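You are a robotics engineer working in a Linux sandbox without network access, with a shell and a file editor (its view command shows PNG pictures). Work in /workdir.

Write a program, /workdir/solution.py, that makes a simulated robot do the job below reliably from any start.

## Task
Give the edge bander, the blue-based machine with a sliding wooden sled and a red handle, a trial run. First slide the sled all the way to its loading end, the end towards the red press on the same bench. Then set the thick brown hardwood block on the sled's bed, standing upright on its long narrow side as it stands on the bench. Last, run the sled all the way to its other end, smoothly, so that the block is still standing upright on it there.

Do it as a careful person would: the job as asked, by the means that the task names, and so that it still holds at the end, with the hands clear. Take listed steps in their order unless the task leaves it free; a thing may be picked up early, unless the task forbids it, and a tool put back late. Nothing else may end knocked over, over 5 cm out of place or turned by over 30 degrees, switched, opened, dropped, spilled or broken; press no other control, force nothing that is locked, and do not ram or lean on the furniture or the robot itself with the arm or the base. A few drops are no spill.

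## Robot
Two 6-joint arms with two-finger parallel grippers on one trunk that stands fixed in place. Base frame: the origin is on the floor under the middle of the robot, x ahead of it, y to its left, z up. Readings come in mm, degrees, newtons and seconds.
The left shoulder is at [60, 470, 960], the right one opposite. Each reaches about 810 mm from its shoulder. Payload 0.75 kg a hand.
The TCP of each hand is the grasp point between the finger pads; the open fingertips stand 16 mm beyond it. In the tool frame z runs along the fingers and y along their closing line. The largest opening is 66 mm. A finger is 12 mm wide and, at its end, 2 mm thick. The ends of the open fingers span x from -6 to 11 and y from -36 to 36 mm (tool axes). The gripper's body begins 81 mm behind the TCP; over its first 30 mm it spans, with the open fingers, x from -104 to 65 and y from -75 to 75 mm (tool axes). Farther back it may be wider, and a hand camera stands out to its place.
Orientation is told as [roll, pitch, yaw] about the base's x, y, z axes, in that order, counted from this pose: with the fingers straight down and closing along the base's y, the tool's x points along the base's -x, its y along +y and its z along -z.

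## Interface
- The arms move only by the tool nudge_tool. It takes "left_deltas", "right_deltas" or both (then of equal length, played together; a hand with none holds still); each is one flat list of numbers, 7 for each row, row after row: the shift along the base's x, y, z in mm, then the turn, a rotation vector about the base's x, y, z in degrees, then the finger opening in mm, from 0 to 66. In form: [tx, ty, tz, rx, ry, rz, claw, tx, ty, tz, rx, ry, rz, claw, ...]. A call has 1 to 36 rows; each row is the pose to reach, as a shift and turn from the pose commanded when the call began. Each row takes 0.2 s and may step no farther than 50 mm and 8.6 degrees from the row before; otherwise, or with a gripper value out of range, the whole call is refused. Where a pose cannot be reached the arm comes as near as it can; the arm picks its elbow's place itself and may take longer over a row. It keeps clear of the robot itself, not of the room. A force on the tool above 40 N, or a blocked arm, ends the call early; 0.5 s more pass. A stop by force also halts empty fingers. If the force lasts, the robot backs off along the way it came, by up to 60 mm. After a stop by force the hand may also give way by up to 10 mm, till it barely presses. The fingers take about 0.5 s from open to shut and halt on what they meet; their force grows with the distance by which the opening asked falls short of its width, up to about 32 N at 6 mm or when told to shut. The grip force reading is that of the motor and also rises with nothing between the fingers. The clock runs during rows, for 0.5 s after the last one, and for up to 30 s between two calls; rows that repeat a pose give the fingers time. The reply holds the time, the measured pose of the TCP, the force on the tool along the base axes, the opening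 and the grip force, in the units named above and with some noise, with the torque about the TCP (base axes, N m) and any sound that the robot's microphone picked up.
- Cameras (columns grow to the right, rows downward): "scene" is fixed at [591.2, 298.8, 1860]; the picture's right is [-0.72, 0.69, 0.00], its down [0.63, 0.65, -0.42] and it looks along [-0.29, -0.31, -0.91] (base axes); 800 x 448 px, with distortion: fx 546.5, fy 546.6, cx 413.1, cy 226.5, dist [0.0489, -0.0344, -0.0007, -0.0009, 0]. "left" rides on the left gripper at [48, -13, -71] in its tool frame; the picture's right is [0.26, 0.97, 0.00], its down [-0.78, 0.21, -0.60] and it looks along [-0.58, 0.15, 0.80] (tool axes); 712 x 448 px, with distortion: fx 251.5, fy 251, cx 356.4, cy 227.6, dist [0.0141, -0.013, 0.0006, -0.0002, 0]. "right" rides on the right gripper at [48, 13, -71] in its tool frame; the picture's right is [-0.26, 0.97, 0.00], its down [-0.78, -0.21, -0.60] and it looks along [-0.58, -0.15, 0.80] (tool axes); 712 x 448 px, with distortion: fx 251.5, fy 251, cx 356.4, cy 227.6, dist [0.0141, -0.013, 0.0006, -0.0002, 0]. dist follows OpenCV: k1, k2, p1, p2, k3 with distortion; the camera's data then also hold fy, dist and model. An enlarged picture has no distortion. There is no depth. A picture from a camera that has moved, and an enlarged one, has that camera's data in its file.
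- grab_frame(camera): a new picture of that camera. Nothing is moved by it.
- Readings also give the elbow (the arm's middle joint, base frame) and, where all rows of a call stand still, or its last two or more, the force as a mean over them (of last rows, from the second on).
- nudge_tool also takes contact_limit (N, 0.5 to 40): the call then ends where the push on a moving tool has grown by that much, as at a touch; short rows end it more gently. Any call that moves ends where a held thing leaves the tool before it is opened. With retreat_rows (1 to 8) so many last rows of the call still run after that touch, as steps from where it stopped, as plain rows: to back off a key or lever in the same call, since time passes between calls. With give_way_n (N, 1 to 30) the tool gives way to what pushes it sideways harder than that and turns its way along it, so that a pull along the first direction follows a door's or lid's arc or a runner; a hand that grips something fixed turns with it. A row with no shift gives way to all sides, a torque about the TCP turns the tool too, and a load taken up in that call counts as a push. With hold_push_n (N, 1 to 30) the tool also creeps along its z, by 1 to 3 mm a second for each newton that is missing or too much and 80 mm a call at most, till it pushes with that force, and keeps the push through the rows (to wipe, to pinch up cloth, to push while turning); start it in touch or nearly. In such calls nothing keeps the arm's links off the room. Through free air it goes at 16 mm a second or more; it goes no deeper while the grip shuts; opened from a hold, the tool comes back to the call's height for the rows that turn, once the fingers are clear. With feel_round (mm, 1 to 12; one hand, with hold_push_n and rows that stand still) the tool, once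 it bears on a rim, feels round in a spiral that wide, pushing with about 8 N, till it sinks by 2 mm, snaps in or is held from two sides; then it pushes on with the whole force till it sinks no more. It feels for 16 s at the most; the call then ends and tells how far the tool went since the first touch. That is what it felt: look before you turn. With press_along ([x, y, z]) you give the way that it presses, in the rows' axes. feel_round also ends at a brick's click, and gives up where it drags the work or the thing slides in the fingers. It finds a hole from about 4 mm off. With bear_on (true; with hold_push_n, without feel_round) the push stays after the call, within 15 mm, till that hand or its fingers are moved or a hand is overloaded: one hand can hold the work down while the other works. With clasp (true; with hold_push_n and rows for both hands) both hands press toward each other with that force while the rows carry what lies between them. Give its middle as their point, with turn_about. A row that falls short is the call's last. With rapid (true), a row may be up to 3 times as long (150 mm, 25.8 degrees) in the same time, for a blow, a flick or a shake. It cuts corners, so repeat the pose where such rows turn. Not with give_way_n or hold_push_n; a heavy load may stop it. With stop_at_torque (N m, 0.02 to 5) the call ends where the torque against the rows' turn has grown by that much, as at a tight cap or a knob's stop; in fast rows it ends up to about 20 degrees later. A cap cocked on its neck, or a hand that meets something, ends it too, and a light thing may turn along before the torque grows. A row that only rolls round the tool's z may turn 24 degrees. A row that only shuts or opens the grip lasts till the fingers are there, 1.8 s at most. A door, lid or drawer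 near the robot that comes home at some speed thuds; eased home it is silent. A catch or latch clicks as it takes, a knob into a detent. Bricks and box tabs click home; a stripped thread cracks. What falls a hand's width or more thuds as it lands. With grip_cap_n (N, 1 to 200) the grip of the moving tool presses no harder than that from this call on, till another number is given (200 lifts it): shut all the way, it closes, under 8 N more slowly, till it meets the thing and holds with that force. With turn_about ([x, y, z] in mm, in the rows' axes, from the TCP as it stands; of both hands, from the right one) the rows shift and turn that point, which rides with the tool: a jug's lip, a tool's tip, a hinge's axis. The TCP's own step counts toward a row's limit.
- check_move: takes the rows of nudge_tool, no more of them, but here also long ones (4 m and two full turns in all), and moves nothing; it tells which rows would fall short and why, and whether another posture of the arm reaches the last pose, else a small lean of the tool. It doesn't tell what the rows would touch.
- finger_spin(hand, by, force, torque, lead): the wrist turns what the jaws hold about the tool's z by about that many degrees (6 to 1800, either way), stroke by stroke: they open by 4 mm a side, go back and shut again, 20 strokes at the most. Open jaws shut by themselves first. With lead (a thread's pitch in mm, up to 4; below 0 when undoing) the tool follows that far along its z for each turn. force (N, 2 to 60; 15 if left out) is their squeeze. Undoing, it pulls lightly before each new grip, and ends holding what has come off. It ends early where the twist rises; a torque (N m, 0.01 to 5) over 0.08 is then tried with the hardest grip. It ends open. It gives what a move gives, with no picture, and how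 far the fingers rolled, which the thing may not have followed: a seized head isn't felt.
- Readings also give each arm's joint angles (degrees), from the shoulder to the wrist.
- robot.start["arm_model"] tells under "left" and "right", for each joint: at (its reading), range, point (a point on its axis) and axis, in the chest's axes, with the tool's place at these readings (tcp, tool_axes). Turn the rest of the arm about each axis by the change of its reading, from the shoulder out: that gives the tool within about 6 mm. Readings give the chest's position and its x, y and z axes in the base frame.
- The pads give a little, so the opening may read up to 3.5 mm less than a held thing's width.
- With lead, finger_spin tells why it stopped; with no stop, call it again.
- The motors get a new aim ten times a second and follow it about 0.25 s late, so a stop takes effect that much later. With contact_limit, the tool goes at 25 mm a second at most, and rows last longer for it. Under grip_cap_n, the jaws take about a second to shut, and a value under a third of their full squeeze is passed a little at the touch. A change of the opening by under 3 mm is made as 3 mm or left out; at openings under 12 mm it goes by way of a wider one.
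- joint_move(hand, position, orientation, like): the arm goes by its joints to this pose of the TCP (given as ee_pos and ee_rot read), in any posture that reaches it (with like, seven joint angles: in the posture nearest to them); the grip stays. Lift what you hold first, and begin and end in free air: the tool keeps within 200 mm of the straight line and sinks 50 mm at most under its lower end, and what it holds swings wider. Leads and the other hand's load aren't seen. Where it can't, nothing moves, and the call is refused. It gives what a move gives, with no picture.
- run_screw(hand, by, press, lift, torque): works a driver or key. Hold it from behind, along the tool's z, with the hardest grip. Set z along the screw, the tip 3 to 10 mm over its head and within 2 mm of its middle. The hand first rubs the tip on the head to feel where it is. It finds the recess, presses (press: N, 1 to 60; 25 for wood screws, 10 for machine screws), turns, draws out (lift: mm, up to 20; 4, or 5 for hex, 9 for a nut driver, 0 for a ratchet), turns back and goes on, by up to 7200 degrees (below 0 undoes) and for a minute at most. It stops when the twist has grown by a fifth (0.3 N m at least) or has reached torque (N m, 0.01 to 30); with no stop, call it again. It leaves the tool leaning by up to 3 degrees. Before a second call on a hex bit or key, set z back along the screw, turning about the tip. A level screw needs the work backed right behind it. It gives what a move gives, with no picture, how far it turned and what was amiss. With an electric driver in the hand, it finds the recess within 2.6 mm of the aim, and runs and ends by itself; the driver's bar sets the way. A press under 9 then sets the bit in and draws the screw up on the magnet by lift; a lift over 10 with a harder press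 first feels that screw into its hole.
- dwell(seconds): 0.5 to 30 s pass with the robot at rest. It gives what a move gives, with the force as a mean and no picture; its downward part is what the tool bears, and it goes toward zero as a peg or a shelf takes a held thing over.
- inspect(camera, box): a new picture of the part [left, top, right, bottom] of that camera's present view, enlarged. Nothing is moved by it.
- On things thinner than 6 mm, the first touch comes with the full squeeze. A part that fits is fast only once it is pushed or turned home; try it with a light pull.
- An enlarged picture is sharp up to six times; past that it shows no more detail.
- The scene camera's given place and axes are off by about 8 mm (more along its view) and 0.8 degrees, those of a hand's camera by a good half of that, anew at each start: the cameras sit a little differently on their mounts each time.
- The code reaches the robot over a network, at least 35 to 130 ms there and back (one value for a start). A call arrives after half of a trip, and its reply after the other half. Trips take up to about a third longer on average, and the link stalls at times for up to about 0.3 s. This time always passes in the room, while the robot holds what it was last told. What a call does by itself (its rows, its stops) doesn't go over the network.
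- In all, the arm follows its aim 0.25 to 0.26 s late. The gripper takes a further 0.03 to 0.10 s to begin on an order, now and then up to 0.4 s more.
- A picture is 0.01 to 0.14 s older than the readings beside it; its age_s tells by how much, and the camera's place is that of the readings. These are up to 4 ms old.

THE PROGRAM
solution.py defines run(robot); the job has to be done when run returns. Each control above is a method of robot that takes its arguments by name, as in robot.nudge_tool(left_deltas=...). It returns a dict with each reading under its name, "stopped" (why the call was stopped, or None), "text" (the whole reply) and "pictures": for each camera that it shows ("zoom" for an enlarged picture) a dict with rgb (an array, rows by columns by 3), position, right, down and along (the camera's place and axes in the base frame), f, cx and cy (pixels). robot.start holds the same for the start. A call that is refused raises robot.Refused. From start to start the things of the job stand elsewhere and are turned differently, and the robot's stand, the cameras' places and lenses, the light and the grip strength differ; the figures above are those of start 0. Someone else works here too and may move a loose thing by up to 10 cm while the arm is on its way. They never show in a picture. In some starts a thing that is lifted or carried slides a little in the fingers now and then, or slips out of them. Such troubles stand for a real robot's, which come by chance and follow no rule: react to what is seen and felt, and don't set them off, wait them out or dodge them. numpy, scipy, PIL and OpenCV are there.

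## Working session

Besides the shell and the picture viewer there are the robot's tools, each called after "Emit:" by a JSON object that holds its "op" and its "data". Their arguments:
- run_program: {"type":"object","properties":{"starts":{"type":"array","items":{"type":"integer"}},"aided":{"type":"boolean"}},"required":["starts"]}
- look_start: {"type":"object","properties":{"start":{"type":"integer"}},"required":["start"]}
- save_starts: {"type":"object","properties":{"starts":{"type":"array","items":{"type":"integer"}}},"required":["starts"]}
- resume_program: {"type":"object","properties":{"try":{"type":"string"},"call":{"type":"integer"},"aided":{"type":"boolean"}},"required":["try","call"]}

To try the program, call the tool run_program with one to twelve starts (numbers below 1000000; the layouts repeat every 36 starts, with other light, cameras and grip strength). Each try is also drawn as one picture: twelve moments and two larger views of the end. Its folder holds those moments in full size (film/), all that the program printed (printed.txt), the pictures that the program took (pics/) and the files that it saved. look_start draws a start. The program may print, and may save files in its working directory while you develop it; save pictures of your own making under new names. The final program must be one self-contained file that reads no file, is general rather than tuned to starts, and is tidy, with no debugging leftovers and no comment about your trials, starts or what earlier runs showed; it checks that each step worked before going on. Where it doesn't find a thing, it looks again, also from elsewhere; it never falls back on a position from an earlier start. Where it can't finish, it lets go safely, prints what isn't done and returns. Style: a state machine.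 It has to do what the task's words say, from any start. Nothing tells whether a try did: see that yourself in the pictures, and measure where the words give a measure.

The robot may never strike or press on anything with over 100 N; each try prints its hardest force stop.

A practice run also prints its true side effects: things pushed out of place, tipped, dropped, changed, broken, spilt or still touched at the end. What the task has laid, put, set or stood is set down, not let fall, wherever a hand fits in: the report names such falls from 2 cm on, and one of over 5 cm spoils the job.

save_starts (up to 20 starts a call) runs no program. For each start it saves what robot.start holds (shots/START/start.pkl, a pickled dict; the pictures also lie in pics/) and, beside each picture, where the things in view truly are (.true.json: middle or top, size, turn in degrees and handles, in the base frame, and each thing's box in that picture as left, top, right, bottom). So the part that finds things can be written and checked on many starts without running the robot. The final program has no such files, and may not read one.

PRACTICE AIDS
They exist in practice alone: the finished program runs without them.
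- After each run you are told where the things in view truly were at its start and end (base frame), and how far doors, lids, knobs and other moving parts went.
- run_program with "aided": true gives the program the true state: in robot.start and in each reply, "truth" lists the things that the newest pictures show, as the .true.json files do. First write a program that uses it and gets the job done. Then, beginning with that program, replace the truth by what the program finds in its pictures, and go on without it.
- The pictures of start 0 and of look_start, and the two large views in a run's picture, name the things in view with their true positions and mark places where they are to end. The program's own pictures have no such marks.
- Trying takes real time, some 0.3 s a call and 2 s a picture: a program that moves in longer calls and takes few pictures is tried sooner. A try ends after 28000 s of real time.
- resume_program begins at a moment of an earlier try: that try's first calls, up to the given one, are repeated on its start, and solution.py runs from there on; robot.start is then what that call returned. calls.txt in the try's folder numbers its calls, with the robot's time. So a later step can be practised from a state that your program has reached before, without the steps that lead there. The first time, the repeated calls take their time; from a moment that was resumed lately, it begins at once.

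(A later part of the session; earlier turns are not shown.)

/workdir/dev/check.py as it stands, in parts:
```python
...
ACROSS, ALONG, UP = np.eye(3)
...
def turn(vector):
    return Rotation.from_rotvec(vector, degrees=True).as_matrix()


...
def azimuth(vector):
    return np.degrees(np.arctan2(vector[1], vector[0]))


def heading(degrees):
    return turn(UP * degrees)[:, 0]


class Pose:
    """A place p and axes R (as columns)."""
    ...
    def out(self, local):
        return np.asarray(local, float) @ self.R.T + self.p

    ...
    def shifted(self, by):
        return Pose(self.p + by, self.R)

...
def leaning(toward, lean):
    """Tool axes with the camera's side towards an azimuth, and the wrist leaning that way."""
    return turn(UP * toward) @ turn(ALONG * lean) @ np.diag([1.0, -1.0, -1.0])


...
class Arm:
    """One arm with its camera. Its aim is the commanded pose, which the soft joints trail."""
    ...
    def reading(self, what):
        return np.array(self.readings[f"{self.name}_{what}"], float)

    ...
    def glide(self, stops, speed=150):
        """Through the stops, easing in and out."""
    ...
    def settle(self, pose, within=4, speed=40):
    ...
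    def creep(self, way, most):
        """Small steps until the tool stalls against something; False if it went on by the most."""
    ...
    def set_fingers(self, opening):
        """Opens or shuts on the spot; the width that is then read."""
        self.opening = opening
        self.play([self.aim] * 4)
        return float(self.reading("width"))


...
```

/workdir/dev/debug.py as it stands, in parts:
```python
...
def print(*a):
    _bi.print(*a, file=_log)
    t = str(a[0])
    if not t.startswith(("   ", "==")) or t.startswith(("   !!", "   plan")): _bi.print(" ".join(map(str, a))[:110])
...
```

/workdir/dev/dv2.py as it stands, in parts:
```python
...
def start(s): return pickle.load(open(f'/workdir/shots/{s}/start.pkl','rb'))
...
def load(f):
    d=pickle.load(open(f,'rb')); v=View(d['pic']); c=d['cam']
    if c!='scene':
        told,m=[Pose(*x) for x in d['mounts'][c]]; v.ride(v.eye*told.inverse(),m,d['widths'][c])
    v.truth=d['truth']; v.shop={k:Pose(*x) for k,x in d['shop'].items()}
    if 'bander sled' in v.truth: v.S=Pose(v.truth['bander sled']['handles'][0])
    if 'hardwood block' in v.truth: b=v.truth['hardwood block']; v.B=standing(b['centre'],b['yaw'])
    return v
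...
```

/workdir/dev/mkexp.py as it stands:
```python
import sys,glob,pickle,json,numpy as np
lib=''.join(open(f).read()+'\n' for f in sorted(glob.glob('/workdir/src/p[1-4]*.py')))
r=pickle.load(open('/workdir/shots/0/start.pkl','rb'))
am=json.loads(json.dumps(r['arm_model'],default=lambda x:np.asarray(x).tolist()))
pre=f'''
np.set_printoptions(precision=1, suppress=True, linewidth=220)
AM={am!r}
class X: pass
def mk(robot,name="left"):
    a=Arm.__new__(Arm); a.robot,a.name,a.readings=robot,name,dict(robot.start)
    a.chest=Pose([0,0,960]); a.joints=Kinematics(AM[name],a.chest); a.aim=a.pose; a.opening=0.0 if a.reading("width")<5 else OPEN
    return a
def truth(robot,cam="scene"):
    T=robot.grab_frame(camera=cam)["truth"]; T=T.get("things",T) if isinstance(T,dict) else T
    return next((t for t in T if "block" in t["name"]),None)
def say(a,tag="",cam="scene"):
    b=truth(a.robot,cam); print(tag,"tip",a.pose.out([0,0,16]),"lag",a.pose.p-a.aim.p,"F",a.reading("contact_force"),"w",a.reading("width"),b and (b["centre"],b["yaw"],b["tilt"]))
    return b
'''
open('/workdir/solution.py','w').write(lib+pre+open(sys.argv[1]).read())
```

View /workdir/dev/t.png

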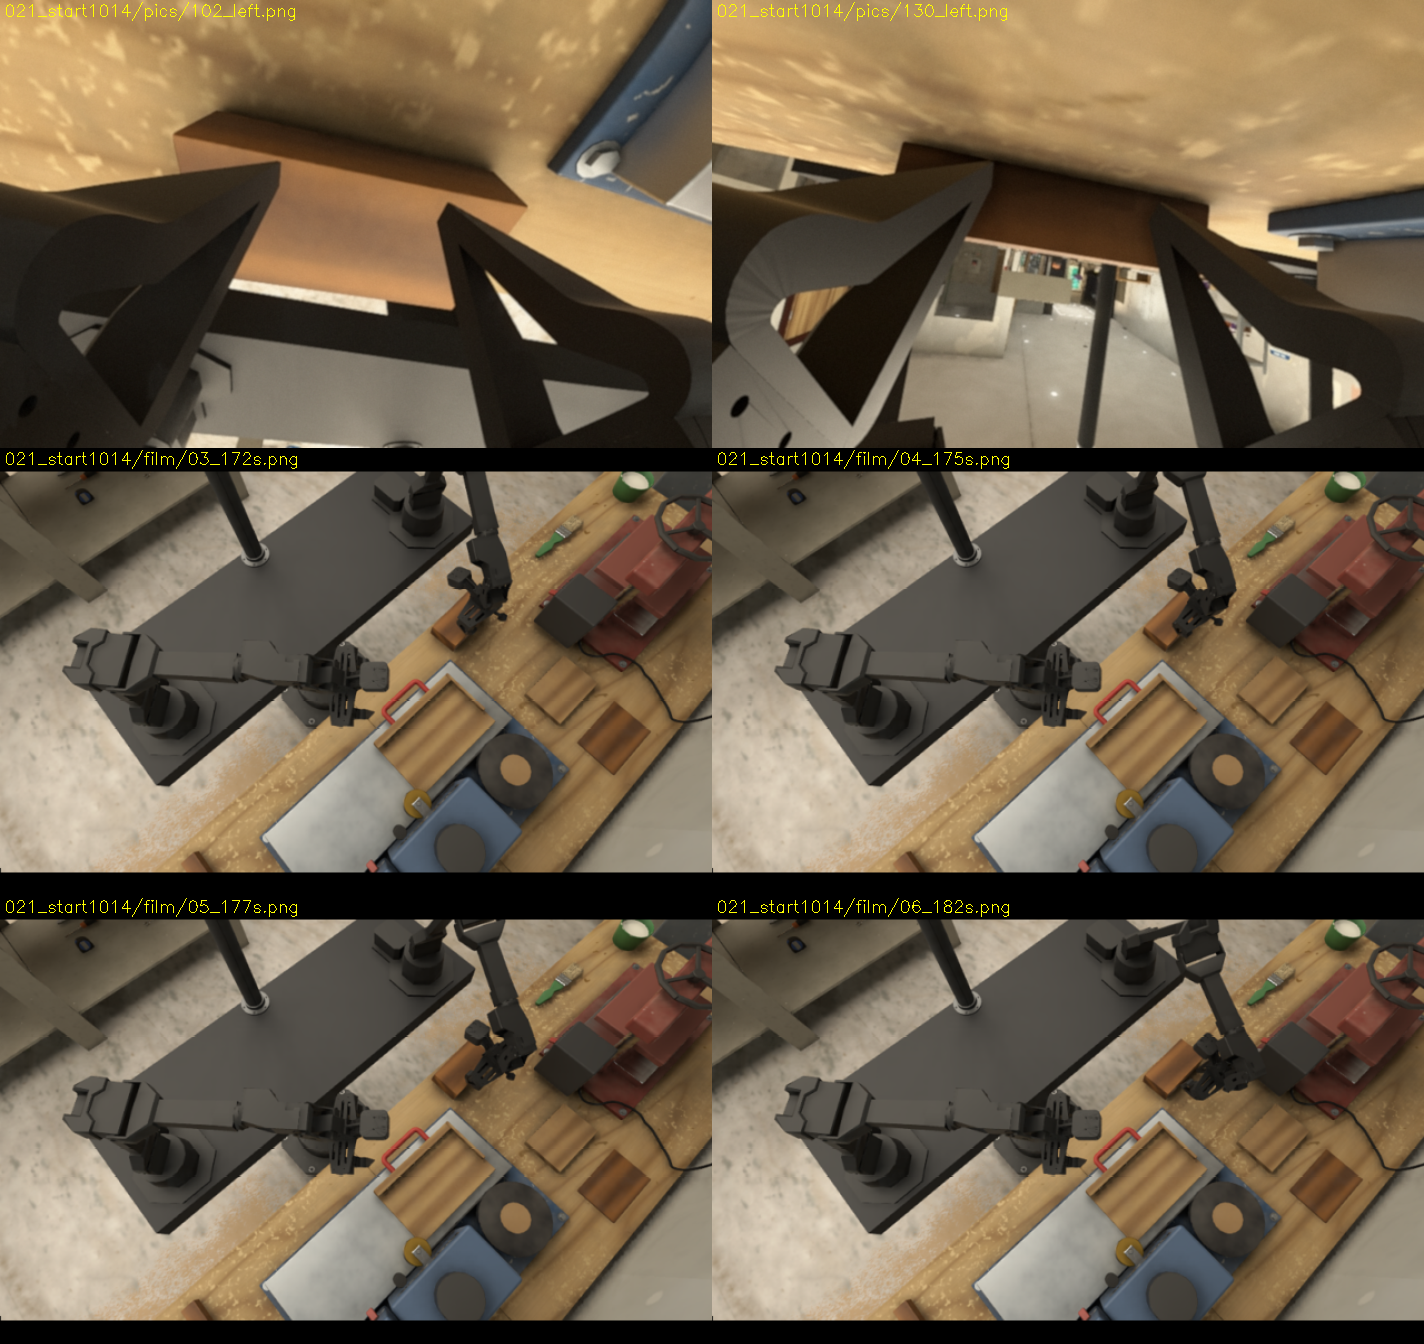

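```bash
cd /workdir && cat > dev/e3.py <<'E'
def attempt(a,e,press,leanf):
    b=say(a); c=np.array(b["centre"]); u=heading(b["yaw"]-90); u*=np.sign(u[0]); ax=np.cross(UP,u)
    if c[2]>880: return True
    piv=c+u*42.5-UP*20
    def pose(phi,lean,press):
        T=turn(ax*phi); R=leaning(azimuth(u),lean)
        pt=piv+T@(-u*e+UP*(40-press))
        return Pose(pt-R@np.array([0,0,16]),R)
    g=pose(0,leanf(0),-15)
    a.glide([a.aim.shifted(UP*60),g.shifted(UP*50)],120); a.glide([g],40); a.settle(g,within=2)
    a.creep(-UP,30); say(a,"touch e=%d press=%d"%(e,press))
    off=a.aim.p-pose(0,leanf(0),0).p; off[2]=0
    for phi in (10,20,30,40,50,60,70):
        a.glide([pose(phi,leanf(phi),press).shifted(off)],40); b=say(a,phi)
        if phi>=30 and b and b["tilt"]>88: break
    a.glide([a.aim.shifted(u*20)],40)
def run(robot):
    a=mk(robot); a.opening=66
    for e,press,leanf in ((12,20,lambda p:min(p,45)),(8,20,lambda p:0.5*p),(14,25,lambda p:min(5+p,45))):
        if attempt(a,e,press,leanf): break
E
python3 dev/mkexp.py dev/e3.py
```

```text
(no output)
```

Emit:
{"op": "resume_program", "data": {"try": "016_start1014", "call": 72, "aided": true}}

```text
start 1014: the program ran to its end; ended at 152 s after 1 calls; force stops 0; side effects: bander sled was not taken as far as it goes; hardwood block was let fall 2 cm into its place; picture: runs/022_start1014/film.png
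truly, at the start (base frame, mm): bander sled middle [546.0, -127.0, 909.0], slid to 120.0 (shut 0.0, open 280.0); hardwood block middle [458.0, 280.0, 892.0], turned 92.0 degrees; bander sled bed top [574.0, -133.0, 910.0], turned -90.0 degrees; glue roller middle [650.0, -162.0, 936.0], turned to -0.0 degrees (shut 0.0, open 360.0); glue roller arm middle [672.0, -162.0, 967.0], slid to -0.0 (shut 0.0, open 30.0); bander heater switch middle [672.0, -318.0, 955.0], turned to -24.0 degrees (shut -24.0, open 24.0)
truly, at the end (base frame, mm): bander sled middle [546.0, -7.0, 909.0], slid to 0.0 (shut 0.0, open 280.0); hardwood block middle [454.0, 284.0, 892.0], turned 91.0 degrees; bander sled bed top [574.0, -13.0, 910.0], turned -90.0 degrees; press heater switch middle [522.0, 505.0, 915.0], turned to -24.0 degrees (shut -24.0, open 24.0); glue roller middle [650.0, -162.0, 936.0], turned to -0.0 degrees (shut 0.0, open 360.0); plywood core middle [713.0, 330.0, 859.0], turned -90.0 degrees; glue roller arm middle [672.0, -162.0, 967.0], slid to -0.0 (shut 0.0, open 30.0); bander heater switch middle [672.0, -318.0, 955.0], turned to -24.0 degrees (shut -24.0, open 24.0); teak veneer panel middle [883.0, 330.0, 852.0], turned -90.0 degrees
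truly, parts that move: bander sled slides from 0 (shut) to 280 (open) mm: 120 at the start, 0 to 120 on the way, 0 at the end; glue roller turns from 0 (shut) to 360 (open) degrees: -0 at the start, -0 to -0 on the way, -0 at the end; glue roller arm slides from 0 (shut) to 30 (open) mm: -0 at the start, -0 to -0 on the way, -0 at the end; bander heater switch turns from -24 (shut) to 24 (open) degrees: -24 at the start, -24 to -24 on the way, -24 at the end; press heater switch turns from -24 (shut) to 24 (open) degrees: -24 at the start, -24 to -24 on the way, -24 at the end
 tip [458.1 296.6 946.3] lag [0. 0. 0.] F [-7.4  3.9 -3.2] w 0.0 ([454.0, 284.0, 892.0], 91.0, 0)
```

```bash
cd /workdir && python3 - <<'P'
s=open('dev/e3.py').read()
s=s.replace('''def run(robot):
    a=mk(robot); a.opening=66
''','''def topple(a):
    b=say(a); c=np.array(b["centre"]); u=heading(b["yaw"]-90); u*=-np.sign(u[0])
    if c[2]<880: return
    R=leaning(180,0); g=Pose(c-u*45+UP*48,R)
    a.glide([a.aim.shifted(UP*60),g.shifted(UP*60),g],100)
    a.glide([g.shifted(u*70)],60); a.glide([a.aim.shifted(UP*40)],80)
def run(robot):
    a=mk(robot); a.opening=66; topple(a)
''')
open('dev/e3.py','w').write(s)
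P
python3 dev/mkexp.py dev/e3.py
```

```text
(no output)
```

Emit:
{"op": "resume_program", "data": {"try": "016_start1014", "call": 72, "aided": true}}

```text
start 1014: the program ran to its end; ended at 221 s after 52 calls; force stops 0; side effects: bander sled was not taken as far as it goes; picture: runs/023_start1014/film.png
truly, at the start (base frame, mm): bander sled middle [546.0, -127.0, 909.0], slid to 120.0 (shut 0.0, open 280.0); hardwood block middle [458.0, 280.0, 892.0], turned 92.0 degrees; bander sled bed top [574.0, -133.0, 910.0], turned -90.0 degrees; glue roller middle [650.0, -162.0, 936.0], turned to -0.0 degrees (shut 0.0, open 360.0); glue roller arm middle [672.0, -162.0, 967.0], slid to -0.0 (shut 0.0, open 30.0); bander heater switch middle [672.0, -318.0, 955.0], turned to -24.0 degrees (shut -24.0, open 24.0)
truly, at the end (base frame, mm): bander sled middle [546.0, -7.0, 909.0], slid to 0.0 (shut 0.0, open 280.0); hardwood block middle [418.0, 279.0, 892.0], turned 99.0 degrees; bander sled bed top [574.0, -13.0, 910.0], turned -90.0 degrees; press heater switch middle [522.0, 505.0, 915.0], turned to -24.0 degrees (shut -24.0, open 24.0); plywood core middle [713.0, 330.0, 859.0], turned -90.0 degrees; glue roller middle [650.0, -162.0, 936.0], turned to -0.0 degrees (shut 0.0, open 360.0); glue roller arm middle [672.0, -162.0, 967.0], slid to -0.0 (shut 0.0, open 30.0); bander heater switch middle [672.0, -318.0, 955.0], turned to -24.0 degrees (shut -24.0, open 24.0); teak veneer panel middle [883.0, 330.0, 852.0], turned -90.0 degrees; laminate press cord middle [867.0, 485.0, 909.0]
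truly, parts that move: bander sled slides from 0 (shut) to 280 (open) mm: 120 at the start, 0 to 120 on the way, 0 at the end; glue roller turns from 0 (shut) to 360 (open) degrees: -0 at the start, -0 to -0 on the way, -0 at the end; glue roller arm slides from 0 (shut) to 30 (open) mm: -0 at the start, -0 to -0 on the way, -0 at the end; bander heater switch turns from -24 (shut) to 24 (open) degrees: -24 at the start, -24 to -24 on the way, -24 at the end; press heater switch turns from -24 (shut) to 24 (open) degrees: -24 at the start, -24 to -24 on the way, -24 at the end
 tip [458.  296.6 946.5] lag [0. 0. 0.] F [-0.8  0.9 -0.7] w 0.0 ([397.0, 283.0, 870.0], 93.0, 90)
 tip [458.  296.6 946.5] lag [0. 0. 0.] F [-0.8  0.9 -0.7] w 0.0 ([397.0, 283.0, 870.0], 93.0, 90)
touch e=12 press=20 tip [427.8 284.5 890.1] lag [ 0.8  0.  15.1] F [ 4.7 -3.4 22.2] w 65.9 ([397.0, 283.0, 870.0], 93.0, 90)
10 tip [431.7 284.3 891.8] lag [ 0.9 -0.2 20.1] F [-16.2   6.9  16.1] w 65.9 ([398.0, 283.0, 873.0], 93.0, 86)
20 tip [436.2 284.9 892.9] lag [ 1.5  0.2 20.1] F [-15.4   5.8  16.3] w 65.9 ([401.0, 283.0, 877.0], 93.0, 80)
30 tip [440.7 284.9 893.4] lag [ 1.9 -0.  20.2] F [-14.7   5.4  16.8] w 65.9 ([404.0, 283.0, 881.0], 93.0, 74)
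40 tip [444.1 285.1 894. ] lag [ 1.3  0.  21. ] F [-17.    6.1  16.9] w 65.5 ([406.0, 283.0, 883.0], 93.0, 70)
50 tip [449.4 285.5 892.5] lag [ 2.7  0.3 20.5] F [-14.7   6.3  16.6] w 65.5 ([410.0, 284.0, 887.0], 93.0, 63)
60 tip [451.4 286.  881.3] lag [ 1.2  0.6 10.8] F [-10.    5.6   7.4] w 65.9 ([412.0, 281.0, 896.0], 99.0, 38)
70 tip [453.4 286.1 873.9] lag [-0.1  0.5  5.6] F [-24.6   7.5   2. ] w 65.9 ([417.0, 282.0, 897.0], 97.0, 28)
 tip [466.8 284.9 871. ] lag [-6.7 -1.9  2.8] F [-31.7   7.8   0.6] w 65.9 ([384.0, 278.0, 870.0], 97.0, 90)
touch e=8 press=20 tip [418.8 282.1 902. ] lag [ 0.3  1.8 -2.5] F [ 9.7 -5.2  0.6] w 65.9 ([381.0, 277.0, 870.0], 96.0, 90)
10 tip [422.9 282.3 890.5] lag [ 0.5  1.7 19.5] F [-18.2   7.2  16.9] w 65.9 ([383.0, 277.0, 873.0], 96.0, 86)
20 tip [427.8 282.6 890.2] lag [ 1.7  1.6 18.7] F [-16.2   5.9  17. ] w 65.9 ([386.0, 277.0, 878.0], 96.0, 79)
30 tip [431.7 282.8 889.6] lag [ 1.9  1.2 18.4] F [-14.8   6.6  15.2] w 65.9 ([389.0, 278.0, 881.0], 95.0, 73)
40 tip [436.  283.7 889. ] lag [ 2.5  1.7 18.7] F [-12.3   5.5  16.6] w 65.9 ([393.0, 278.0, 885.0], 95.0, 67)
50 tip [441.6 283.9 886.5] lag [ 4.7  1.6 17.7] F [-10.6   5.   14.8] w 65.5 ([398.0, 278.0, 889.0], 96.0, 58)
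60 tip [444.1 284.6 885. ] lag [ 4.1  1.9 18.4] F [-10.1   4.   14.5] w 65.5 ([401.0, 279.0, 891.0], 96.0, 54)
70 tip [441.8 285.9 866.5] lag [-0.5  2.6  2.2] F [-21.1   8.   -0.2] w 65.9 ([418.0, 279.0, 892.0], 99.0, 0)
 tip [459.8 285.6 867.8] lag [-2.3 -0.1  3.5] F [-23.7   6.6  -0.4] w 65.9 ([418.0, 279.0, 892.0], 99.0, 0)
```

```bash
cd /workdir && cat > dev/e4.py <<'E'
def blk(a):
    b=truth(a.robot)
    if b is None:
        b=truth(a.robot,"left")
    return b
def attempt(a,e,press,lean,last=70,push=None,speed=15):
    b=blk(a); c=np.array(b["centre"]); u=heading(b["yaw"]-90); u*=np.sign(u[0]); ax=np.cross(UP,u)
    piv=c+u*42.5-UP*20
    def pose(phi,press):
        T=turn(ax*phi); R=leaning(azimuth(u),lean*phi/last)
        pt=piv+T@(-u*e+UP*40)-UP*press
        return Pose(pt-R@np.array([0,0,16]),R)
    g=pose(0,-8)
    a.glide([a.aim.shifted(UP*60),g.shifted(UP*50)],120); a.glide([g],40); a.settle(g,within=2)
    off=(a.aim.p-a.pose.p)*[1,1,0]
    if push:
        a.glide([pose(0,8).shifted(off)],30)
        rows=[pose(0,8).shifted(off)]*6+[pose(phi,8).shifted(off) for phi in np.linspace(0,last,26)]
        r=a.robot.nudge_tool(**a.rows(rows),hold_push_n=push); a.readings.update(r); a.aim=a.pose; st=r["stopped"]; F0=None
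    else:
        a.glide([pose(0,press).shifted(off)],30); F0=a.reading("contact_force")
        st=not a.glide([pose(phi,press*min(1,(100-phi)/50)).shifted(off) for phi in np.linspace(0,last,8)],speed)
    m=blk(a); tip=a.pose.out([0,0,16])-piv; F=a.reading("contact_force")
    a.glide([a.aim.shifted(u*25+UP*25)],30); a.glide([a.aim.shifted(UP*100)],100); n=blk(a)
    print(f"e={e} press={press} lean={lean} last={last} push={push} F0={F0} st={st} tip u={tip@u:.0f} z={tip[2]:.0f} F={F} mid tilt {m['tilt']} -> tilt {n['tilt']} moved {(np.array(n['centre'])-c)@u:.0f} yaw {n['yaw']-b['yaw']:.0f} at {n['centre']}")
def topple(a):
    b=blk(a); c=np.array(b["centre"]); u=heading(b["yaw"]-90); u*=np.sign(u[0])
    R=leaning(azimuth(u),0)
    if c[2]<880 and c[0]<420:
        g=Pose(c-u*65+UP*10,R); a.glide([a.aim.shifted(UP*60),g.shifted(UP*100),g],120); a.glide([g.shifted(u*(15+440-c[0]))],50); a.glide([a.aim.shifted(UP*100)],100)
    if c[2]<880: return
    g=Pose(c+u*45+UP*48,R)
    a.glide([a.aim.shifted(UP*30),g.shifted(UP*60),g],100)
    a.glide([g.shifted(-u*62)],60); a.glide([a.aim.shifted(UP*60)],80)
    topple(a)
def run(robot):
    a=mk(robot); a.opening=66
    for args in TRIALS:
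        topple(a); attempt(a,**args)
TRIALS=[dict(e=9,press=20,lean=0),dict(e=9,press=20,lean=25),dict(e=9,press=20,lean=0,push=10),dict(e=14,press=20,lean=0),dict(e=5,press=20,lean=0),dict(e=9,press=15,lean=0),dict(e=9,press=28,lean=0)]
E
python3 dev/mkexp.py dev/e4.py; python3 -c "
import pickle;r=pickle.load(open('shots/0/start.pkl','rb'));print(r['arm_model']['left']['range'],r['arm_model']['left']['at'])"
```

```text
[[-175.0, 175.0], [-104.0, 70.0], [0.0, 0.0], [2.0, 178.0], [-175.0, 175.0], [-105.0, 126.0], [-175.0, 175.0]] [59.97, 12.92, 0.0, 70.16, 0.05, 97.65, 59.92]
```

Emit:
{"op": "resume_program", "data": {"try": "016_start1014", "call": 72, "aided": true}}

```text
start 1014: the program ran to its end; ended at 315 s after 96 calls; force stops 1, the hardest at 40 N; side effects: vice block tipped; bander sled was not taken as far as it goes; hardwood block was let fall 4 cm into its place; picture: runs/024_start1014/film.png
truly, at the start (base frame, mm): bander sled middle [546.0, -127.0, 909.0], slid to 120.0 (shut 0.0, open 280.0); hardwood block middle [458.0, 280.0, 892.0], turned 92.0 degrees; bander sled bed top [574.0, -133.0, 910.0], turned -90.0 degrees; glue roller middle [650.0, -162.0, 936.0], turned to -0.0 degrees (shut 0.0, open 360.0); glue roller arm middle [672.0, -162.0, 967.0], slid to -0.0 (shut 0.0, open 30.0); bander heater switch middle [672.0, -318.0, 955.0], turned to -24.0 degrees (shut -24.0, open 24.0)
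truly, at the end (base frame, mm): bander sled middle [546.0, -7.0, 909.0], slid to 0.0 (shut 0.0, open 280.0); hardwood block middle [492.0, 277.0, 870.0], turned 59.0 degrees; bander sled bed top [574.0, -13.0, 910.0], turned -90.0 degrees; plywood core middle [713.0, 330.0, 859.0], turned -90.0 degrees; glue roller middle [650.0, -162.0, 936.0], turned to -0.0 degrees (shut 0.0, open 360.0); glue roller arm middle [672.0, -162.0, 967.0], slid to -0.0 (shut 0.0, open 30.0); bander heater switch middle [672.0, -318.0, 955.0], turned to -24.0 degrees (shut -24.0, open 24.0); teak veneer panel middle [883.0, 330.0, 852.0], turned -90.0 degrees; laminate press cord middle [867.0, 485.0, 909.0]
truly, parts that move: bander sled slides from 0 (shut) to 280 (open) mm: 120 at the start, 0 to 120 on the way, 0 at the end; glue roller turns from 0 (shut) to 360 (open) degrees: -0 at the start, -0 to -0 on the way, -0 at the end; glue roller arm slides from 0 (shut) to 30 (open) mm: -0 at the start, -0 to -0 on the way, -0 at the end; bander heater switch turns from -24 (shut) to 24 (open) degrees: -24 at the start, -24 to -24 on the way, -24 at the end; press heater switch turns from -24 (shut) to 24 (open) degrees: -24 at the start, -24 to -24 on the way, -24 at the end; laminate press wall switch turns from -24 (shut) to 24 (open) degrees: 24 at the start, 24 to 24 on the way, 24 at the end
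e=9 press=20 lean=0 last=70 push=None F0=[-19.4   8.1  17. ] st=False tip u=34 z=14 F=[-19.8   7.9  -1.5] mid tilt 90 -> tilt 90 moved -4 yaw -1 at [437.0, 275.0, 870.0]
e=9 press=20 lean=25 last=70 push=None F0=[ 3.2 -2.2 26.2] st=False tip u=37 z=9 F=[-31.9  12.4  -2.5] mid tilt 0 -> tilt 0 moved 41 yaw -2 at [478.0, 272.0, 892.0]
e=9 press=20 lean=0 last=70 push=10 F0=None st=stopped in row 32 (left hand): the force on the tool passed its limit at 40 N (the readings are from after the stop); the commanded pose is now the measured one tip u=26 z=0 F=[ 8.5 -3.7  6.4] mid tilt 90 -> tilt 90 moved -3 yaw -1 at [418.0, 281.0, 870.0]
e=14 press=20 lean=0 last=70 push=None F0=[ 1.8 -2.4 24.5] st=False tip u=32 z=40 F=[-24.7   7.6  16.3] mid tilt 90 -> tilt 90 moved 48 yaw -20 at [492.0, 277.0, 870.0]
e=5 press=20 lean=0 last=70 push=None F0=[ 28.2 -12.5   4.5] st=True tip u=1 z=90 F=[ 26.8 -12.    4.7] mid tilt 90 -> tilt 90 moved 0 yaw 0 at [492.0, 277.0, 870.0]
e=9 press=15 lean=0 last=70 push=None F0=[ 33.6 -15.8   8.7] st=True tip u=17 z=119 F=[ 31.5 -15.    6. ] mid tilt 90 -> tilt 90 moved 0 yaw 0 at [492.0, 277.0, 870.0]
e=9 press=28 lean=0 last=70 push=None F0=[ 33.3 -16.    8.3] st=True tip u=21 z=111 F=[ 31.1 -14.1   6.2] mid tilt 90 -> tilt 90 moved 0 yaw 0 at [492.0, 277.0, 870.0]
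```

```bash
cd /workdir && python3 - <<'P'
import glob,json,re
rows=[]
for s in range(36):
    f=glob.glob(f'shots/{s}/**/*scene*.true.json',recursive=True)
    if not f: continue
    T=json.load(open(f[0])); T=T.get('things',T) if isinstance(T,dict) else T
    d={t['name']:t for t in T}
    b=d.get('hardwood block'); sl=d.get('bander sled'); p=d.get('plywood core')
    print(s,b and (b['centre'],b['yaw']),sl and sl['handles'][0], p and p['centre'])
P
```

```text
0 ([315.0, 347.0, 892.0], 91.0) [392.0, -80.0, 916.0] [463.0, 380.0, 859.0]
1 ([320.0, 386.0, 892.0], 96.0) [392.0, -130.0, 916.0] [472.0, 330.0, 859.0]
2 ([447.0, 218.0, 892.0], -176.0) [392.0, -180.0, 916.0] None
3 ([311.0, 168.0, 892.0], -83.0) [342.0, -180.0, 916.0] [433.0, 280.0, 859.0]
4 ([349.0, 234.0, 892.0], -80.0) [392.0, -180.0, 916.0] [506.0, 280.0, 859.0]
5 ([351.0, 260.0, 892.0], -99.0) [392.0, -130.0, 916.0] None
6 ([458.0, 280.0, 892.0], 92.0) [442.0, -130.0, 916.0] None
7 ([325.0, 176.0, 892.0], 83.0) [392.0, -130.0, 916.0] [470.0, 330.0, 859.0]
8 ([479.0, 227.0, 892.0], 69.0) [392.0, -180.0, 916.0] None
9 ([411.0, 216.0, 892.0], 72.0) [442.0, -130.0, 916.0] None
10 ([372.0, 240.0, 892.0], -96.0) [392.0, -130.0, 916.0] None
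11 ([495.0, 227.0, 892.0], 24.0) [442.0, -130.0, 916.0] None
12 ([325.0, 351.0, 892.0], 79.0) [392.0, -130.0, 916.0] [494.0, 330.0, 859.0]
13 ([413.0, 278.0, 892.0], -110.0) [442.0, -130.0, 916.0] [537.0, 330.0, 859.0]
14 ([405.0, 151.0, 892.0], -130.0) [442.0, -180.0, 916.0] [554.0, 280.0, 859.0]
15 ([425.0, 283.0, 892.0], -115.0) [342.0, -180.0, 916.0] None
16 ([353.0, 387.0, 892.0], -104.0) [392.0, -80.0, 916.0] [492.0, 380.0, 859.0]
17 ([412.0, 398.0, 892.0], 86.0) [392.0, -80.0, 916.0] None
18 ([436.0, 246.0, 892.0], -96.0) [392.0, -180.0, 916.0] None
19 ([456.0, 380.0, 892.0], -75.0) [442.0, -180.0, 916.0] [584.0, 280.0, 859.0]
20 ([345.0, 304.0, 892.0], 126.0) [342.0, -180.0, 916.0] [579.0, 280.0, 859.0]
21 ([426.0, 357.0, 892.0], -59.0) [442.0, -130.0, 916.0] None
22 ([396.0, 312.0, 892.0], 109.0) [392.0, -130.0, 916.0] None
23 ([526.0, 327.0, 892.0], 170.0) [442.0, -130.0, 916.0] None
24 ([515.0, 278.0, 892.0], 58.0) [392.0, -130.0, 916.0] None
25 ([413.0, 305.0, 892.0], 102.0) [392.0, -230.0, 916.0] None
26 ([507.0, 290.0, 892.0], -61.0) [442.0, -180.0, 916.0] None
27 ([484.0, 183.0, 892.0], 177.0) [442.0, -180.0, 916.0] None
28 ([423.0, 299.0, 892.0], 151.0) [392.0, -80.0, 916.0] None
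29 ([363.0, 397.0, 892.0], 26.0) [392.0, -130.0, 916.0] None
30 ([440.0, 216.0, 892.0], 138.0) [342.0, -180.0, 916.0] [589.0, 280.0, 859.0]
31 ([446.0, 298.0, 892.0], -14.0) [392.0, -80.0, 916.0] None
32 ([351.0, 284.0, 892.0], 34.0) [342.0, -180.0, 916.0] [514.0, 236.0, 859.0]
33 ([355.0, 222.0, 892.0], 155.0) [392.0, -180.0, 916.0] None
34 ([405.0, 206.0, 892.0], -148.0) [392.0, -180.0, 916.0] None
35 ([365.0, 327.0, 892.0], 63.0) [392.0, -130.0, 916.0] [492.0, 330.0, 859.0]
```

```bash
cd /workdir && cat > dev/e5_lib.py <<'E'
def blk(a):
    return truth(a.robot) or truth(a.robot,"left")
def attempt(a,side,e=9,press=20,end=12,lean0=0,lean=25,last=70,speed=15,trace=False):
    b=blk(a); c=np.array(b["centre"]); u=heading(b["yaw"]-90); u*=np.sign(u[0])*side; ax=np.cross(UP,u)
    piv=c+u*42.5-UP*20
    R0=leaning(azimuth(-u*np.sign(u[0])),0)
    heel=np.array([9.5 if R0[:,0]@u<0 else -0.8,0,16])
    def pose(phi,press):
        R=turn(ax*(lean0+(lean-lean0)*phi/last))@R0
        return Pose(piv+turn(ax*phi)@(-u*e+UP*40)-UP*press-R@heel,R)
    g=pose(0,-10)
    a.glide([g.shifted(UP*60)],120); a.glide([g],40); a.settle(g,within=2)
    off=(a.aim.p-a.pose.p)*[1,1,0]
    a.glide([pose(0,press).shifted(off)],30); F0=a.reading("contact_force"); e0=-(a.pose.out(heel)-piv)@u
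    stops=[pose(phi,press+(end-press)*phi/last).shifted(off) for phi in np.linspace(0,last,8)]
    if trace:
        st=False
        for s in stops[1:]:
            a.glide([s],speed); m=blk(a); tip=a.pose.out(heel)-piv; cc=np.array(m["centre"])-piv; ph=90-m["tilt"] if m["tilt"]<=90 else m["tilt"]-90
            T=turn(ax*ph); pv=cc-T@(-u*42.5+UP*20); loc=T.T@(tip-pv)
            print(f"    tilt {ph} pivot {pv@u:.0f} tip on face {loc@u:.0f},{loc[2]:.0f} lagz {a.pose.p[2]-a.aim.p[2]:.0f}")
    else: st=not a.glide(stops,speed)
    m=blk(a); tip=a.pose.out(heel)-piv; F=a.reading("contact_force")
    a.glide([a.aim.shifted(u*25+UP*10),a.aim.shifted(u*30+UP*110)],50); n=blk(a)
    print(f"side {side} e={e}({e0:.0f}) press={press}-{end} lean={lean0}-{lean} last={last} v={speed} Fz0={F0[2]:.0f} {'STOP ' if st else ''}tip {tip@u:.0f},{tip[2]:.0f} |F|={np.linalg.norm(F):.0f} tilt {m['tilt']}->{n['tilt']} {'OK' if n['centre'][2]>885 else 'no'} moved {(np.array(n['centre'])-c)@u:.0f} yaw {n['yaw']-b['yaw']:.0f}")
def reset(a,side,X=440,Y=280):
    b=blk(a); c=np.array(b["centre"]); u=heading(b["yaw"]-90); u*=np.sign(u[0])
    R=leaning(azimuth(-u),0); R1=leaning(180,0)
    if c[2]<880:
        d=X-side*35-c[0]
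        if abs(d)>15:
            w=u*np.sign(d); g=Pose(c-w*65+UP*10,R); a.glide([g.shifted(UP*100),g],120); a.glide([g.shifted(w*(18+abs(d)))],50); a.glide([a.aim.shifted(-w*10),a.aim.shifted(UP*100)],100)
        return
    want=np.array([X+side*27,Y,c[2]])
    if np.linalg.norm((want-c)[:2])>15 or abs(u[1])>0.15:
        Rg=turn(UP*90)@R; g=Pose(c+UP*18,Rg)
        a.glide([g.shifted(UP*90)],150); a.glide([g],80); a.settle(g,within=3); a.set_fingers(0)
        a.glide([Pose(a.aim.p+(want-c)*[1,1,0]+UP*6,turn(UP*90)@R1)],60); a.set_fingers(66); a.glide([a.aim.shifted(UP*90)],100)
        b=blk(a); c=np.array(b["centre"]); u=heading(b["yaw"]-90); u*=np.sign(u[0]); R=leaning(azimuth(-u),0)
    w=-u*side; g=Pose(c-w*45+UP*48,R)
    a.glide([g.shifted(UP*60),g],120); a.glide([g.shifted(w*66)],60); a.glide([a.aim.shifted(UP*60)],80)
def run(robot):
    a=mk(robot); a.opening=66; a.glide([a.aim.shifted(UP*70)],100)
    for side,args in TRIALS:
        reset(a,side); attempt(a,side,**args)
E
cat dev/e5_lib.py > dev/e5.py; cat >> dev/e5.py <<'E'
TRIALS=[(s,k) for k in (dict(trace=True),dict(),dict(lean=40),dict(press=16,end=6),dict(lean0=10,lean=35,e=12)) for s in (1,-1)]
E
python3 dev/mkexp.py dev/e5.py
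```

```text
(no output)
```

Emit:
{"op": "resume_program", "data": {"try": "016_start1014", "call": 72, "aided": true}}

```text
start 1014: the program ran to its end; ended at 615 s after 218 calls; force stops 5, the hardest at 52 N; side effects: bander sled was not taken as far as it goes; picture: runs/025_start1014/film.png
truly, at the start (base frame, mm): bander sled middle [546.0, -127.0, 909.0], slid to 120.0 (shut 0.0, open 280.0); hardwood block middle [458.0, 280.0, 892.0], turned 92.0 degrees; bander sled bed top [574.0, -133.0, 910.0], turned -90.0 degrees; glue roller middle [650.0, -162.0, 936.0], turned to -0.0 degrees (shut 0.0, open 360.0); glue roller arm middle [672.0, -162.0, 967.0], slid to -0.0 (shut 0.0, open 30.0); bander heater switch middle [672.0, -318.0, 955.0], turned to -24.0 degrees (shut -24.0, open 24.0)
truly, at the end (base frame, mm): bander sled middle [546.0, -7.0, 909.0], slid to 0.0 (shut 0.0, open 280.0); hardwood block middle [432.0, 281.0, 892.0], turned 88.0 degrees; bander sled bed top [574.0, -13.0, 910.0], turned -90.0 degrees; glue roller middle [650.0, -162.0, 936.0], turned to -0.0 degrees (shut 0.0, open 360.0); press heater switch middle [522.0, 505.0, 915.0], turned to -24.0 degrees (shut -24.0, open 24.0); glue roller arm middle [672.0, -162.0, 967.0], slid to -0.0 (shut 0.0, open 30.0); bander heater switch middle [672.0, -318.0, 955.0], turned to -24.0 degrees (shut -24.0, open 24.0); plywood core middle [713.0, 330.0, 859.0], turned -90.0 degrees
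truly, parts that move: bander sled slides from 0 (shut) to 280 (open) mm: 120 at the start, 0 to 120 on the way, 0 at the end; glue roller turns from 0 (shut) to 360 (open) degrees: -0 at the start, -0 to -0 on the way, -0 at the end; glue roller arm slides from 0 (shut) to 30 (open) mm: -0 at the start, -0 to -0 on the way, -0 at the end; bander heater switch turns from -24 (shut) to 24 (open) degrees: -24 at the start, -24 to -24 on the way, -24 at the end; press heater switch turns from -24 (shut) to 24 (open) degrees: -24 at the start, -24 to -24 on the way, -24 at the end
    tilt 11 pivot 0 tip on face -6,40 lagz 19
    tilt 23 pivot -0 tip on face -6,41 lagz 17
    tilt 36 pivot 0 tip on face -7,41 lagz 15
    tilt 53 pivot -5 tip on face -7,40 lagz 9
    tilt 0 pivot -1 tip on face 26,21 lagz 3
    tilt 0 pivot -1 tip on face 31,17 lagz 3
    tilt 0 pivot -1 tip on face 36,13 lagz 3
side 1 e=9(5) press=20-12 lean=0-25 last=70 v=15 Fz0=26 tip 35,13 |F|=19 tilt 90->90 no moved -1 yaw -2
    tilt 0 pivot -0 tip on face -9,42 lagz 19
    tilt 5 pivot 0 tip on face -8,41 lagz 19
    tilt 15 pivot 0 tip on face -10,41 lagz 19
    tilt 23 pivot 1 tip on face -9,41 lagz 20
    tilt 38 pivot 1 tip on face -10,41 lagz 20
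    tilt 90 pivot -13 tip on face -18,44 lagz 3
    tilt 90 pivot -13 tip on face -11,48 lagz 0
side -1 e=9(10) press=20-12 lean=0-25 last=70 v=15 Fz0=38 tip 35,10 |F|=10 tilt 180->180 OK moved 49 yaw -1
side 1 e=9(-2) press=20-12 lean=0-25 last=70 v=15 Fz0=27 tip 36,11 |F|=26 tilt 90->90 no moved -2 yaw -1
side -1 e=9(9) press=20-12 lean=0-25 last=70 v=15 Fz0=-0 tip 34,13 |F|=6 tilt 0->0 OK moved 49 yaw -2
side 1 e=9(6) press=20-12 lean=0-40 last=70 v=15 Fz0=29 tip 33,10 |F|=9 tilt 0->0 OK moved 43 yaw -2
side -1 e=9(10) press=20-12 lean=0-40 last=70 v=15 Fz0=8 tip 34,9 |F|=13 tilt 0->0 OK moved -3 yaw -2
side 1 e=9(8) press=16-6 lean=0-25 last=70 v=15 Fz0=24 tip 33,19 |F|=27 tilt 0->0 OK moved 53 yaw -1
side -1 e=9(10) press=16-6 lean=0-25 last=70 v=15 Fz0=22 tip 37,12 |F|=15 tilt 0->0 OK moved 53 yaw -2
side 1 e=12(8) press=20-12 lean=10-35 last=70 v=15 Fz0=26 tip 33,16 |F|=33 tilt 0->0 OK moved 47 yaw -2
side -1 e=12(17) press=20-12 lean=10-35 last=70 v=15 Fz0=32 tip 29,19 |F|=7 tilt 0->0 OK moved 49 yaw -1
```

```bash
cd /workdir && cat dev/e5_lib.py > dev/e5.py; cat >> dev/e5.py <<'E'
import sys
_p=Arm.play
def _p2(s,poses):
    ok=_p(s,poses)
    if not ok:
        f=sys._getframe(1)
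        while f.f_code.co_name not in ("attempt","reset","run"): f=f.f_back
        print("   stop",f.f_code.co_name,f.f_lineno-f.f_code.co_firstlineno,str(s.readings["stopped"])[:80],s.reading("contact_force"))
    return ok
Arm.play=_p2
TRIALS=[(s,dict(e=e,press=16,end=8,lean0=8,lean=38)) for e in (13,9,17,21,13) for s in (1,-1)]+[(s,dict(e=13,press=p,end=p-8,lean0=8,lean=38)) for p in (12,22) for s in (1,-1)]
E
python3 dev/mkexp.py dev/e5.py
```

```text
(no output)
```

Emit:
{"op": "resume_program", "data": {"try": "016_start1014", "call": 72, "aided": true}}

```text
start 1014: the program ran to its end; ended at 587 s after 217 calls; force stops 6, the hardest at 55 N; side effects: vice block tipped; vice block on the floor; vice block was dropped, not set down; bander sled was not taken as far as it goes; picture: runs/026_start1014/film.png
truly, at the start (base frame, mm): bander sled middle [546.0, -127.0, 909.0], slid to 120.0 (shut 0.0, open 280.0); hardwood block middle [458.0, 280.0, 892.0], turned 92.0 degrees; bander sled bed top [574.0, -133.0, 910.0], turned -90.0 degrees; glue roller middle [650.0, -162.0, 936.0], turned to -0.0 degrees (shut 0.0, open 360.0); glue roller arm middle [672.0, -162.0, 967.0], slid to -0.0 (shut 0.0, open 30.0); bander heater switch middle [672.0, -318.0, 955.0], turned to -24.0 degrees (shut -24.0, open 24.0)
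truly, at the end (base frame, mm): bander sled middle [546.0, -7.0, 909.0], slid to 0.0 (shut 0.0, open 280.0); hardwood block middle [128.0, 579.0, 20.0], turned 55.0 degrees; bander sled bed top [574.0, -13.0, 910.0], turned -90.0 degrees; glue roller middle [650.0, -162.0, 936.0], turned to -0.0 degrees (shut 0.0, open 360.0); glue roller arm middle [672.0, -162.0, 967.0], slid to -0.0 (shut 0.0, open 30.0); press heater switch middle [522.0, 505.0, 915.0], turned to -24.0 degrees (shut -24.0, open 24.0); bander heater switch middle [672.0, -318.0, 955.0], turned to -24.0 degrees (shut -24.0, open 24.0); glue brush middle [404.0, 720.0, 858.0], turned -90.0 degrees
truly, parts that move: bander sled slides from 0 (shut) to 280 (open) mm: 120 at the start, 0 to 120 on the way, 0 at the end; glue roller turns from 0 (shut) to 360 (open) degrees: -0 at the start, -0 to -0 on the way, -0 at the end; glue roller arm slides from 0 (shut) to 30 (open) mm: -0 at the start, -0 to -0 on the way, -0 at the end; bander heater switch turns from -24 (shut) to 24 (open) degrees: -24 at the start, -24 to -24 on the way, -24 at the end; press heater switch turns from -24 (shut) to 24 (open) degrees: -24 at the start, -24 to -24 on the way, -24 at the end
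  stop reset 6 stopped in row 13 (left hand): the force on the tool passed its limit at 40 N (t [-1.5  0.6  1.8]
side -1 e=21(24) press=16-8 lean=8-38 last=70 v=15 Fz0=24 tip 29,29 |F|=7 tilt 90->90 no moved 13 yaw -1
   stop attempt 21 None [-24.5  13.    5.5]
side 1 e=13(10) press=16-8 lean=8-38 last=70 v=15 Fz0=24 tip 31,26 |F|=31 tilt 0->0 OK moved 53 yaw -1
   stop reset 11 stopped in row 8 (left hand): the force on the tool passed its limit at 52 N (th [-13.8   6.3  -4.6]
   stop reset 11 stopped in row 8 (left hand): the force on the tool passed its limit at 45 N (th [-7.2  4.5 -2.4]
side -1 e=13(14) press=16-8 lean=8-38 last=70 v=15 Fz0=33 tip 35,20 |F|=13 tilt 90->90 no moved 326 yaw -13
   stop reset 6 None [-6.2 -0.5 12.4]
   stop reset 6 None [-6.4  0.  12.6]
   stop reset 6 None [-6.1 -0.9 11.7]
   stop attempt 9 None [-8.   0.2 10.8]
   stop attempt 9 None [-7.9  0.1 10.9]
   stop attempt 9 None [-7.3  0.1  9.3]
   stop attempt 11 None [-7.7  0.5  8.6]
   stop attempt 19 None [-6.8  1.2  8.7]
side 1 e=13(-157) press=12-4 lean=8-38 last=70 v=15 Fz0=9 STOP tip 157,851 |F|=11 tilt 90->90 no moved 0 yaw 0
   stop reset 6 None [-4.4  3.6 12.8]
   stop reset 6 None [-4.4  4.6 11.8]
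   stop reset 6 None [-5.1  3.5 11.3]
   stop attempt 9 None [-5.1  5.1 10. ]
   stop attempt 9 None [-5.1  4.  10. ]
   stop attempt 9 None [-4.3  4.1  8.8]
   stop attempt 11 None [-4.4  3.4  9.2]
   stop attempt 19 None [-4.6  3.2  8.4]
   stop attempt 21 None [-5.6  4.1  8. ]
side -1 e=13(241) press=12-4 lean=8-38 last=70 v=15 Fz0=9 STOP tip -241,855 |F|=10 tilt 90->90 no moved 0 yaw 0
   stop reset 6 None [-5.6  3.4  7.6]
   stop reset 6 None [-4.4  3.3  8.2]
   stop reset 6 None [-5.1  3.7  7.5]
   stop attempt 9 None [-5.2  3.   6.7]
   stop attempt 9 None [-4.4  4.2  5.7]
   stop attempt 9 None [-5.3  3.2  6.2]
   stop attempt 11 None [-4.5  2.9  4.8]
   stop attempt 19 None [-4.9  3.1  6. ]
side 1 e=13(-146) press=22-14 lean=8-38 last=70 v=15 Fz0=5 STOP tip 146,850 |F|=8 tilt 90->90 no moved 0 yaw 0
   stop reset 6 None [-3.5 -0.6 11.7]
   stop reset 6 None [-3.6  2.  11.9]
   stop reset 6 None [-3.8  2.8 12.3]
   stop attempt 9 None [-3.8  2.6 11.3]
   stop attempt 9 None [-4.9  2.9 10. ]
   stop attempt 9 None [-4.2  2.   9.5]
   stop attempt 11 None [-4.1  3.   9.5]
   stop attempt 19 None [-4.7  2.5  9.3]
   stop attempt 21 None [-4.9  2.2  8.3]
side -1 e=13(233) press=22-14 lean=8-38 last=70 v=15 Fz0=10 STOP tip -233,848 |F|=11 tilt 90->90 no moved 0 yaw 0
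```

```bash
cd /workdir && head -22 runs/026_start1014/printed.txt | cut -c1-200
```

```text
   stop attempt 21 None [-31.8   9.3   0.2]
side 1 e=13(10) press=16-8 lean=8-38 last=70 v=15 Fz0=20 tip 35,21 |F|=33 tilt 90->90 no moved 8 yaw 0
side -1 e=13(16) press=16-8 lean=8-38 last=70 v=15 Fz0=28 tip 30,23 |F|=8 tilt 90->90 no moved -3 yaw -1
   stop attempt 21 None [-30.1   8.7  -0.4]
side 1 e=9(5) press=16-8 lean=8-38 last=70 v=15 Fz0=25 tip 33,14 |F|=31 tilt 0->0 OK moved 46 yaw -1
side -1 e=9(8) press=16-8 lean=8-38 last=70 v=15 Fz0=7 tip 36,12 |F|=14 tilt 0->0 OK moved 0 yaw 0
   stop attempt 21 None [-30.5   9.6  -1.4]
side 1 e=17(13) press=16-8 lean=8-38 last=70 v=15 Fz0=25 tip 32,22 |F|=25 tilt 90->90 no moved 10 yaw 0
   stop reset 6 stopped in row 16 (left hand): the force on the tool passed its limit at 55 N (t [-1.4  1.1 -0.3]
   stop reset 6 stopped in row 12 (left hand): the force on the tool passed its limit at 40 N (t [-3.1  1.3  1.1]
side -1 e=17(18) press=16-8 lean=8-38 last=70 v=15 Fz0=28 tip 32,26 |F|=6 tilt 90->90 no moved 4 yaw -1
   stop attempt 21 None [-31.1  12.2  -1.4]
side 1 e=21(19) press=16-8 lean=8-38 last=70 v=15 Fz0=26 tip 29,27 |F|=33 tilt 90->90 no moved 19 yaw -1
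   stop reset 6 stopped in row 16 (left hand): the force on the tool passed its limit at 54 N (t [-5.   1.  -0.8]
   stop reset 6 stopped in row 13 (left hand): the force on the tool passed its limit at 40 N (t [-1.5  0.6  1.8]
side -1 e=21(24) press=16-8 lean=8-38 last=70 v=15 Fz0=24 tip 29,29 |F|=7 tilt 90->90 no moved 13 yaw -1
   stop attempt 21 None [-24.5  13.    5.5]
side 1 e=13(10) press=16-8 lean=8-38 last=70 v=15 Fz0=24 tip 31,26 |F|=31 tilt 0->0 OK moved 53 yaw -1
   stop reset 11 stopped in row 8 (left hand): the force on the tool passed its limit at 52 N (th [-13.8   6.3  -4.6]
   stop reset 11 stopped in row 8 (left hand): the force on the tool passed its limit at 45 N (th [-7.2  4.5 -2.4]
side -1 e=13(14) press=16-8 lean=8-38 last=70 v=15 Fz0=33 tip 35,20 |F|=13 tilt 90->90 no moved 326 yaw -13
   stop reset 6 None [-6.2 -0.5 12.4]
```

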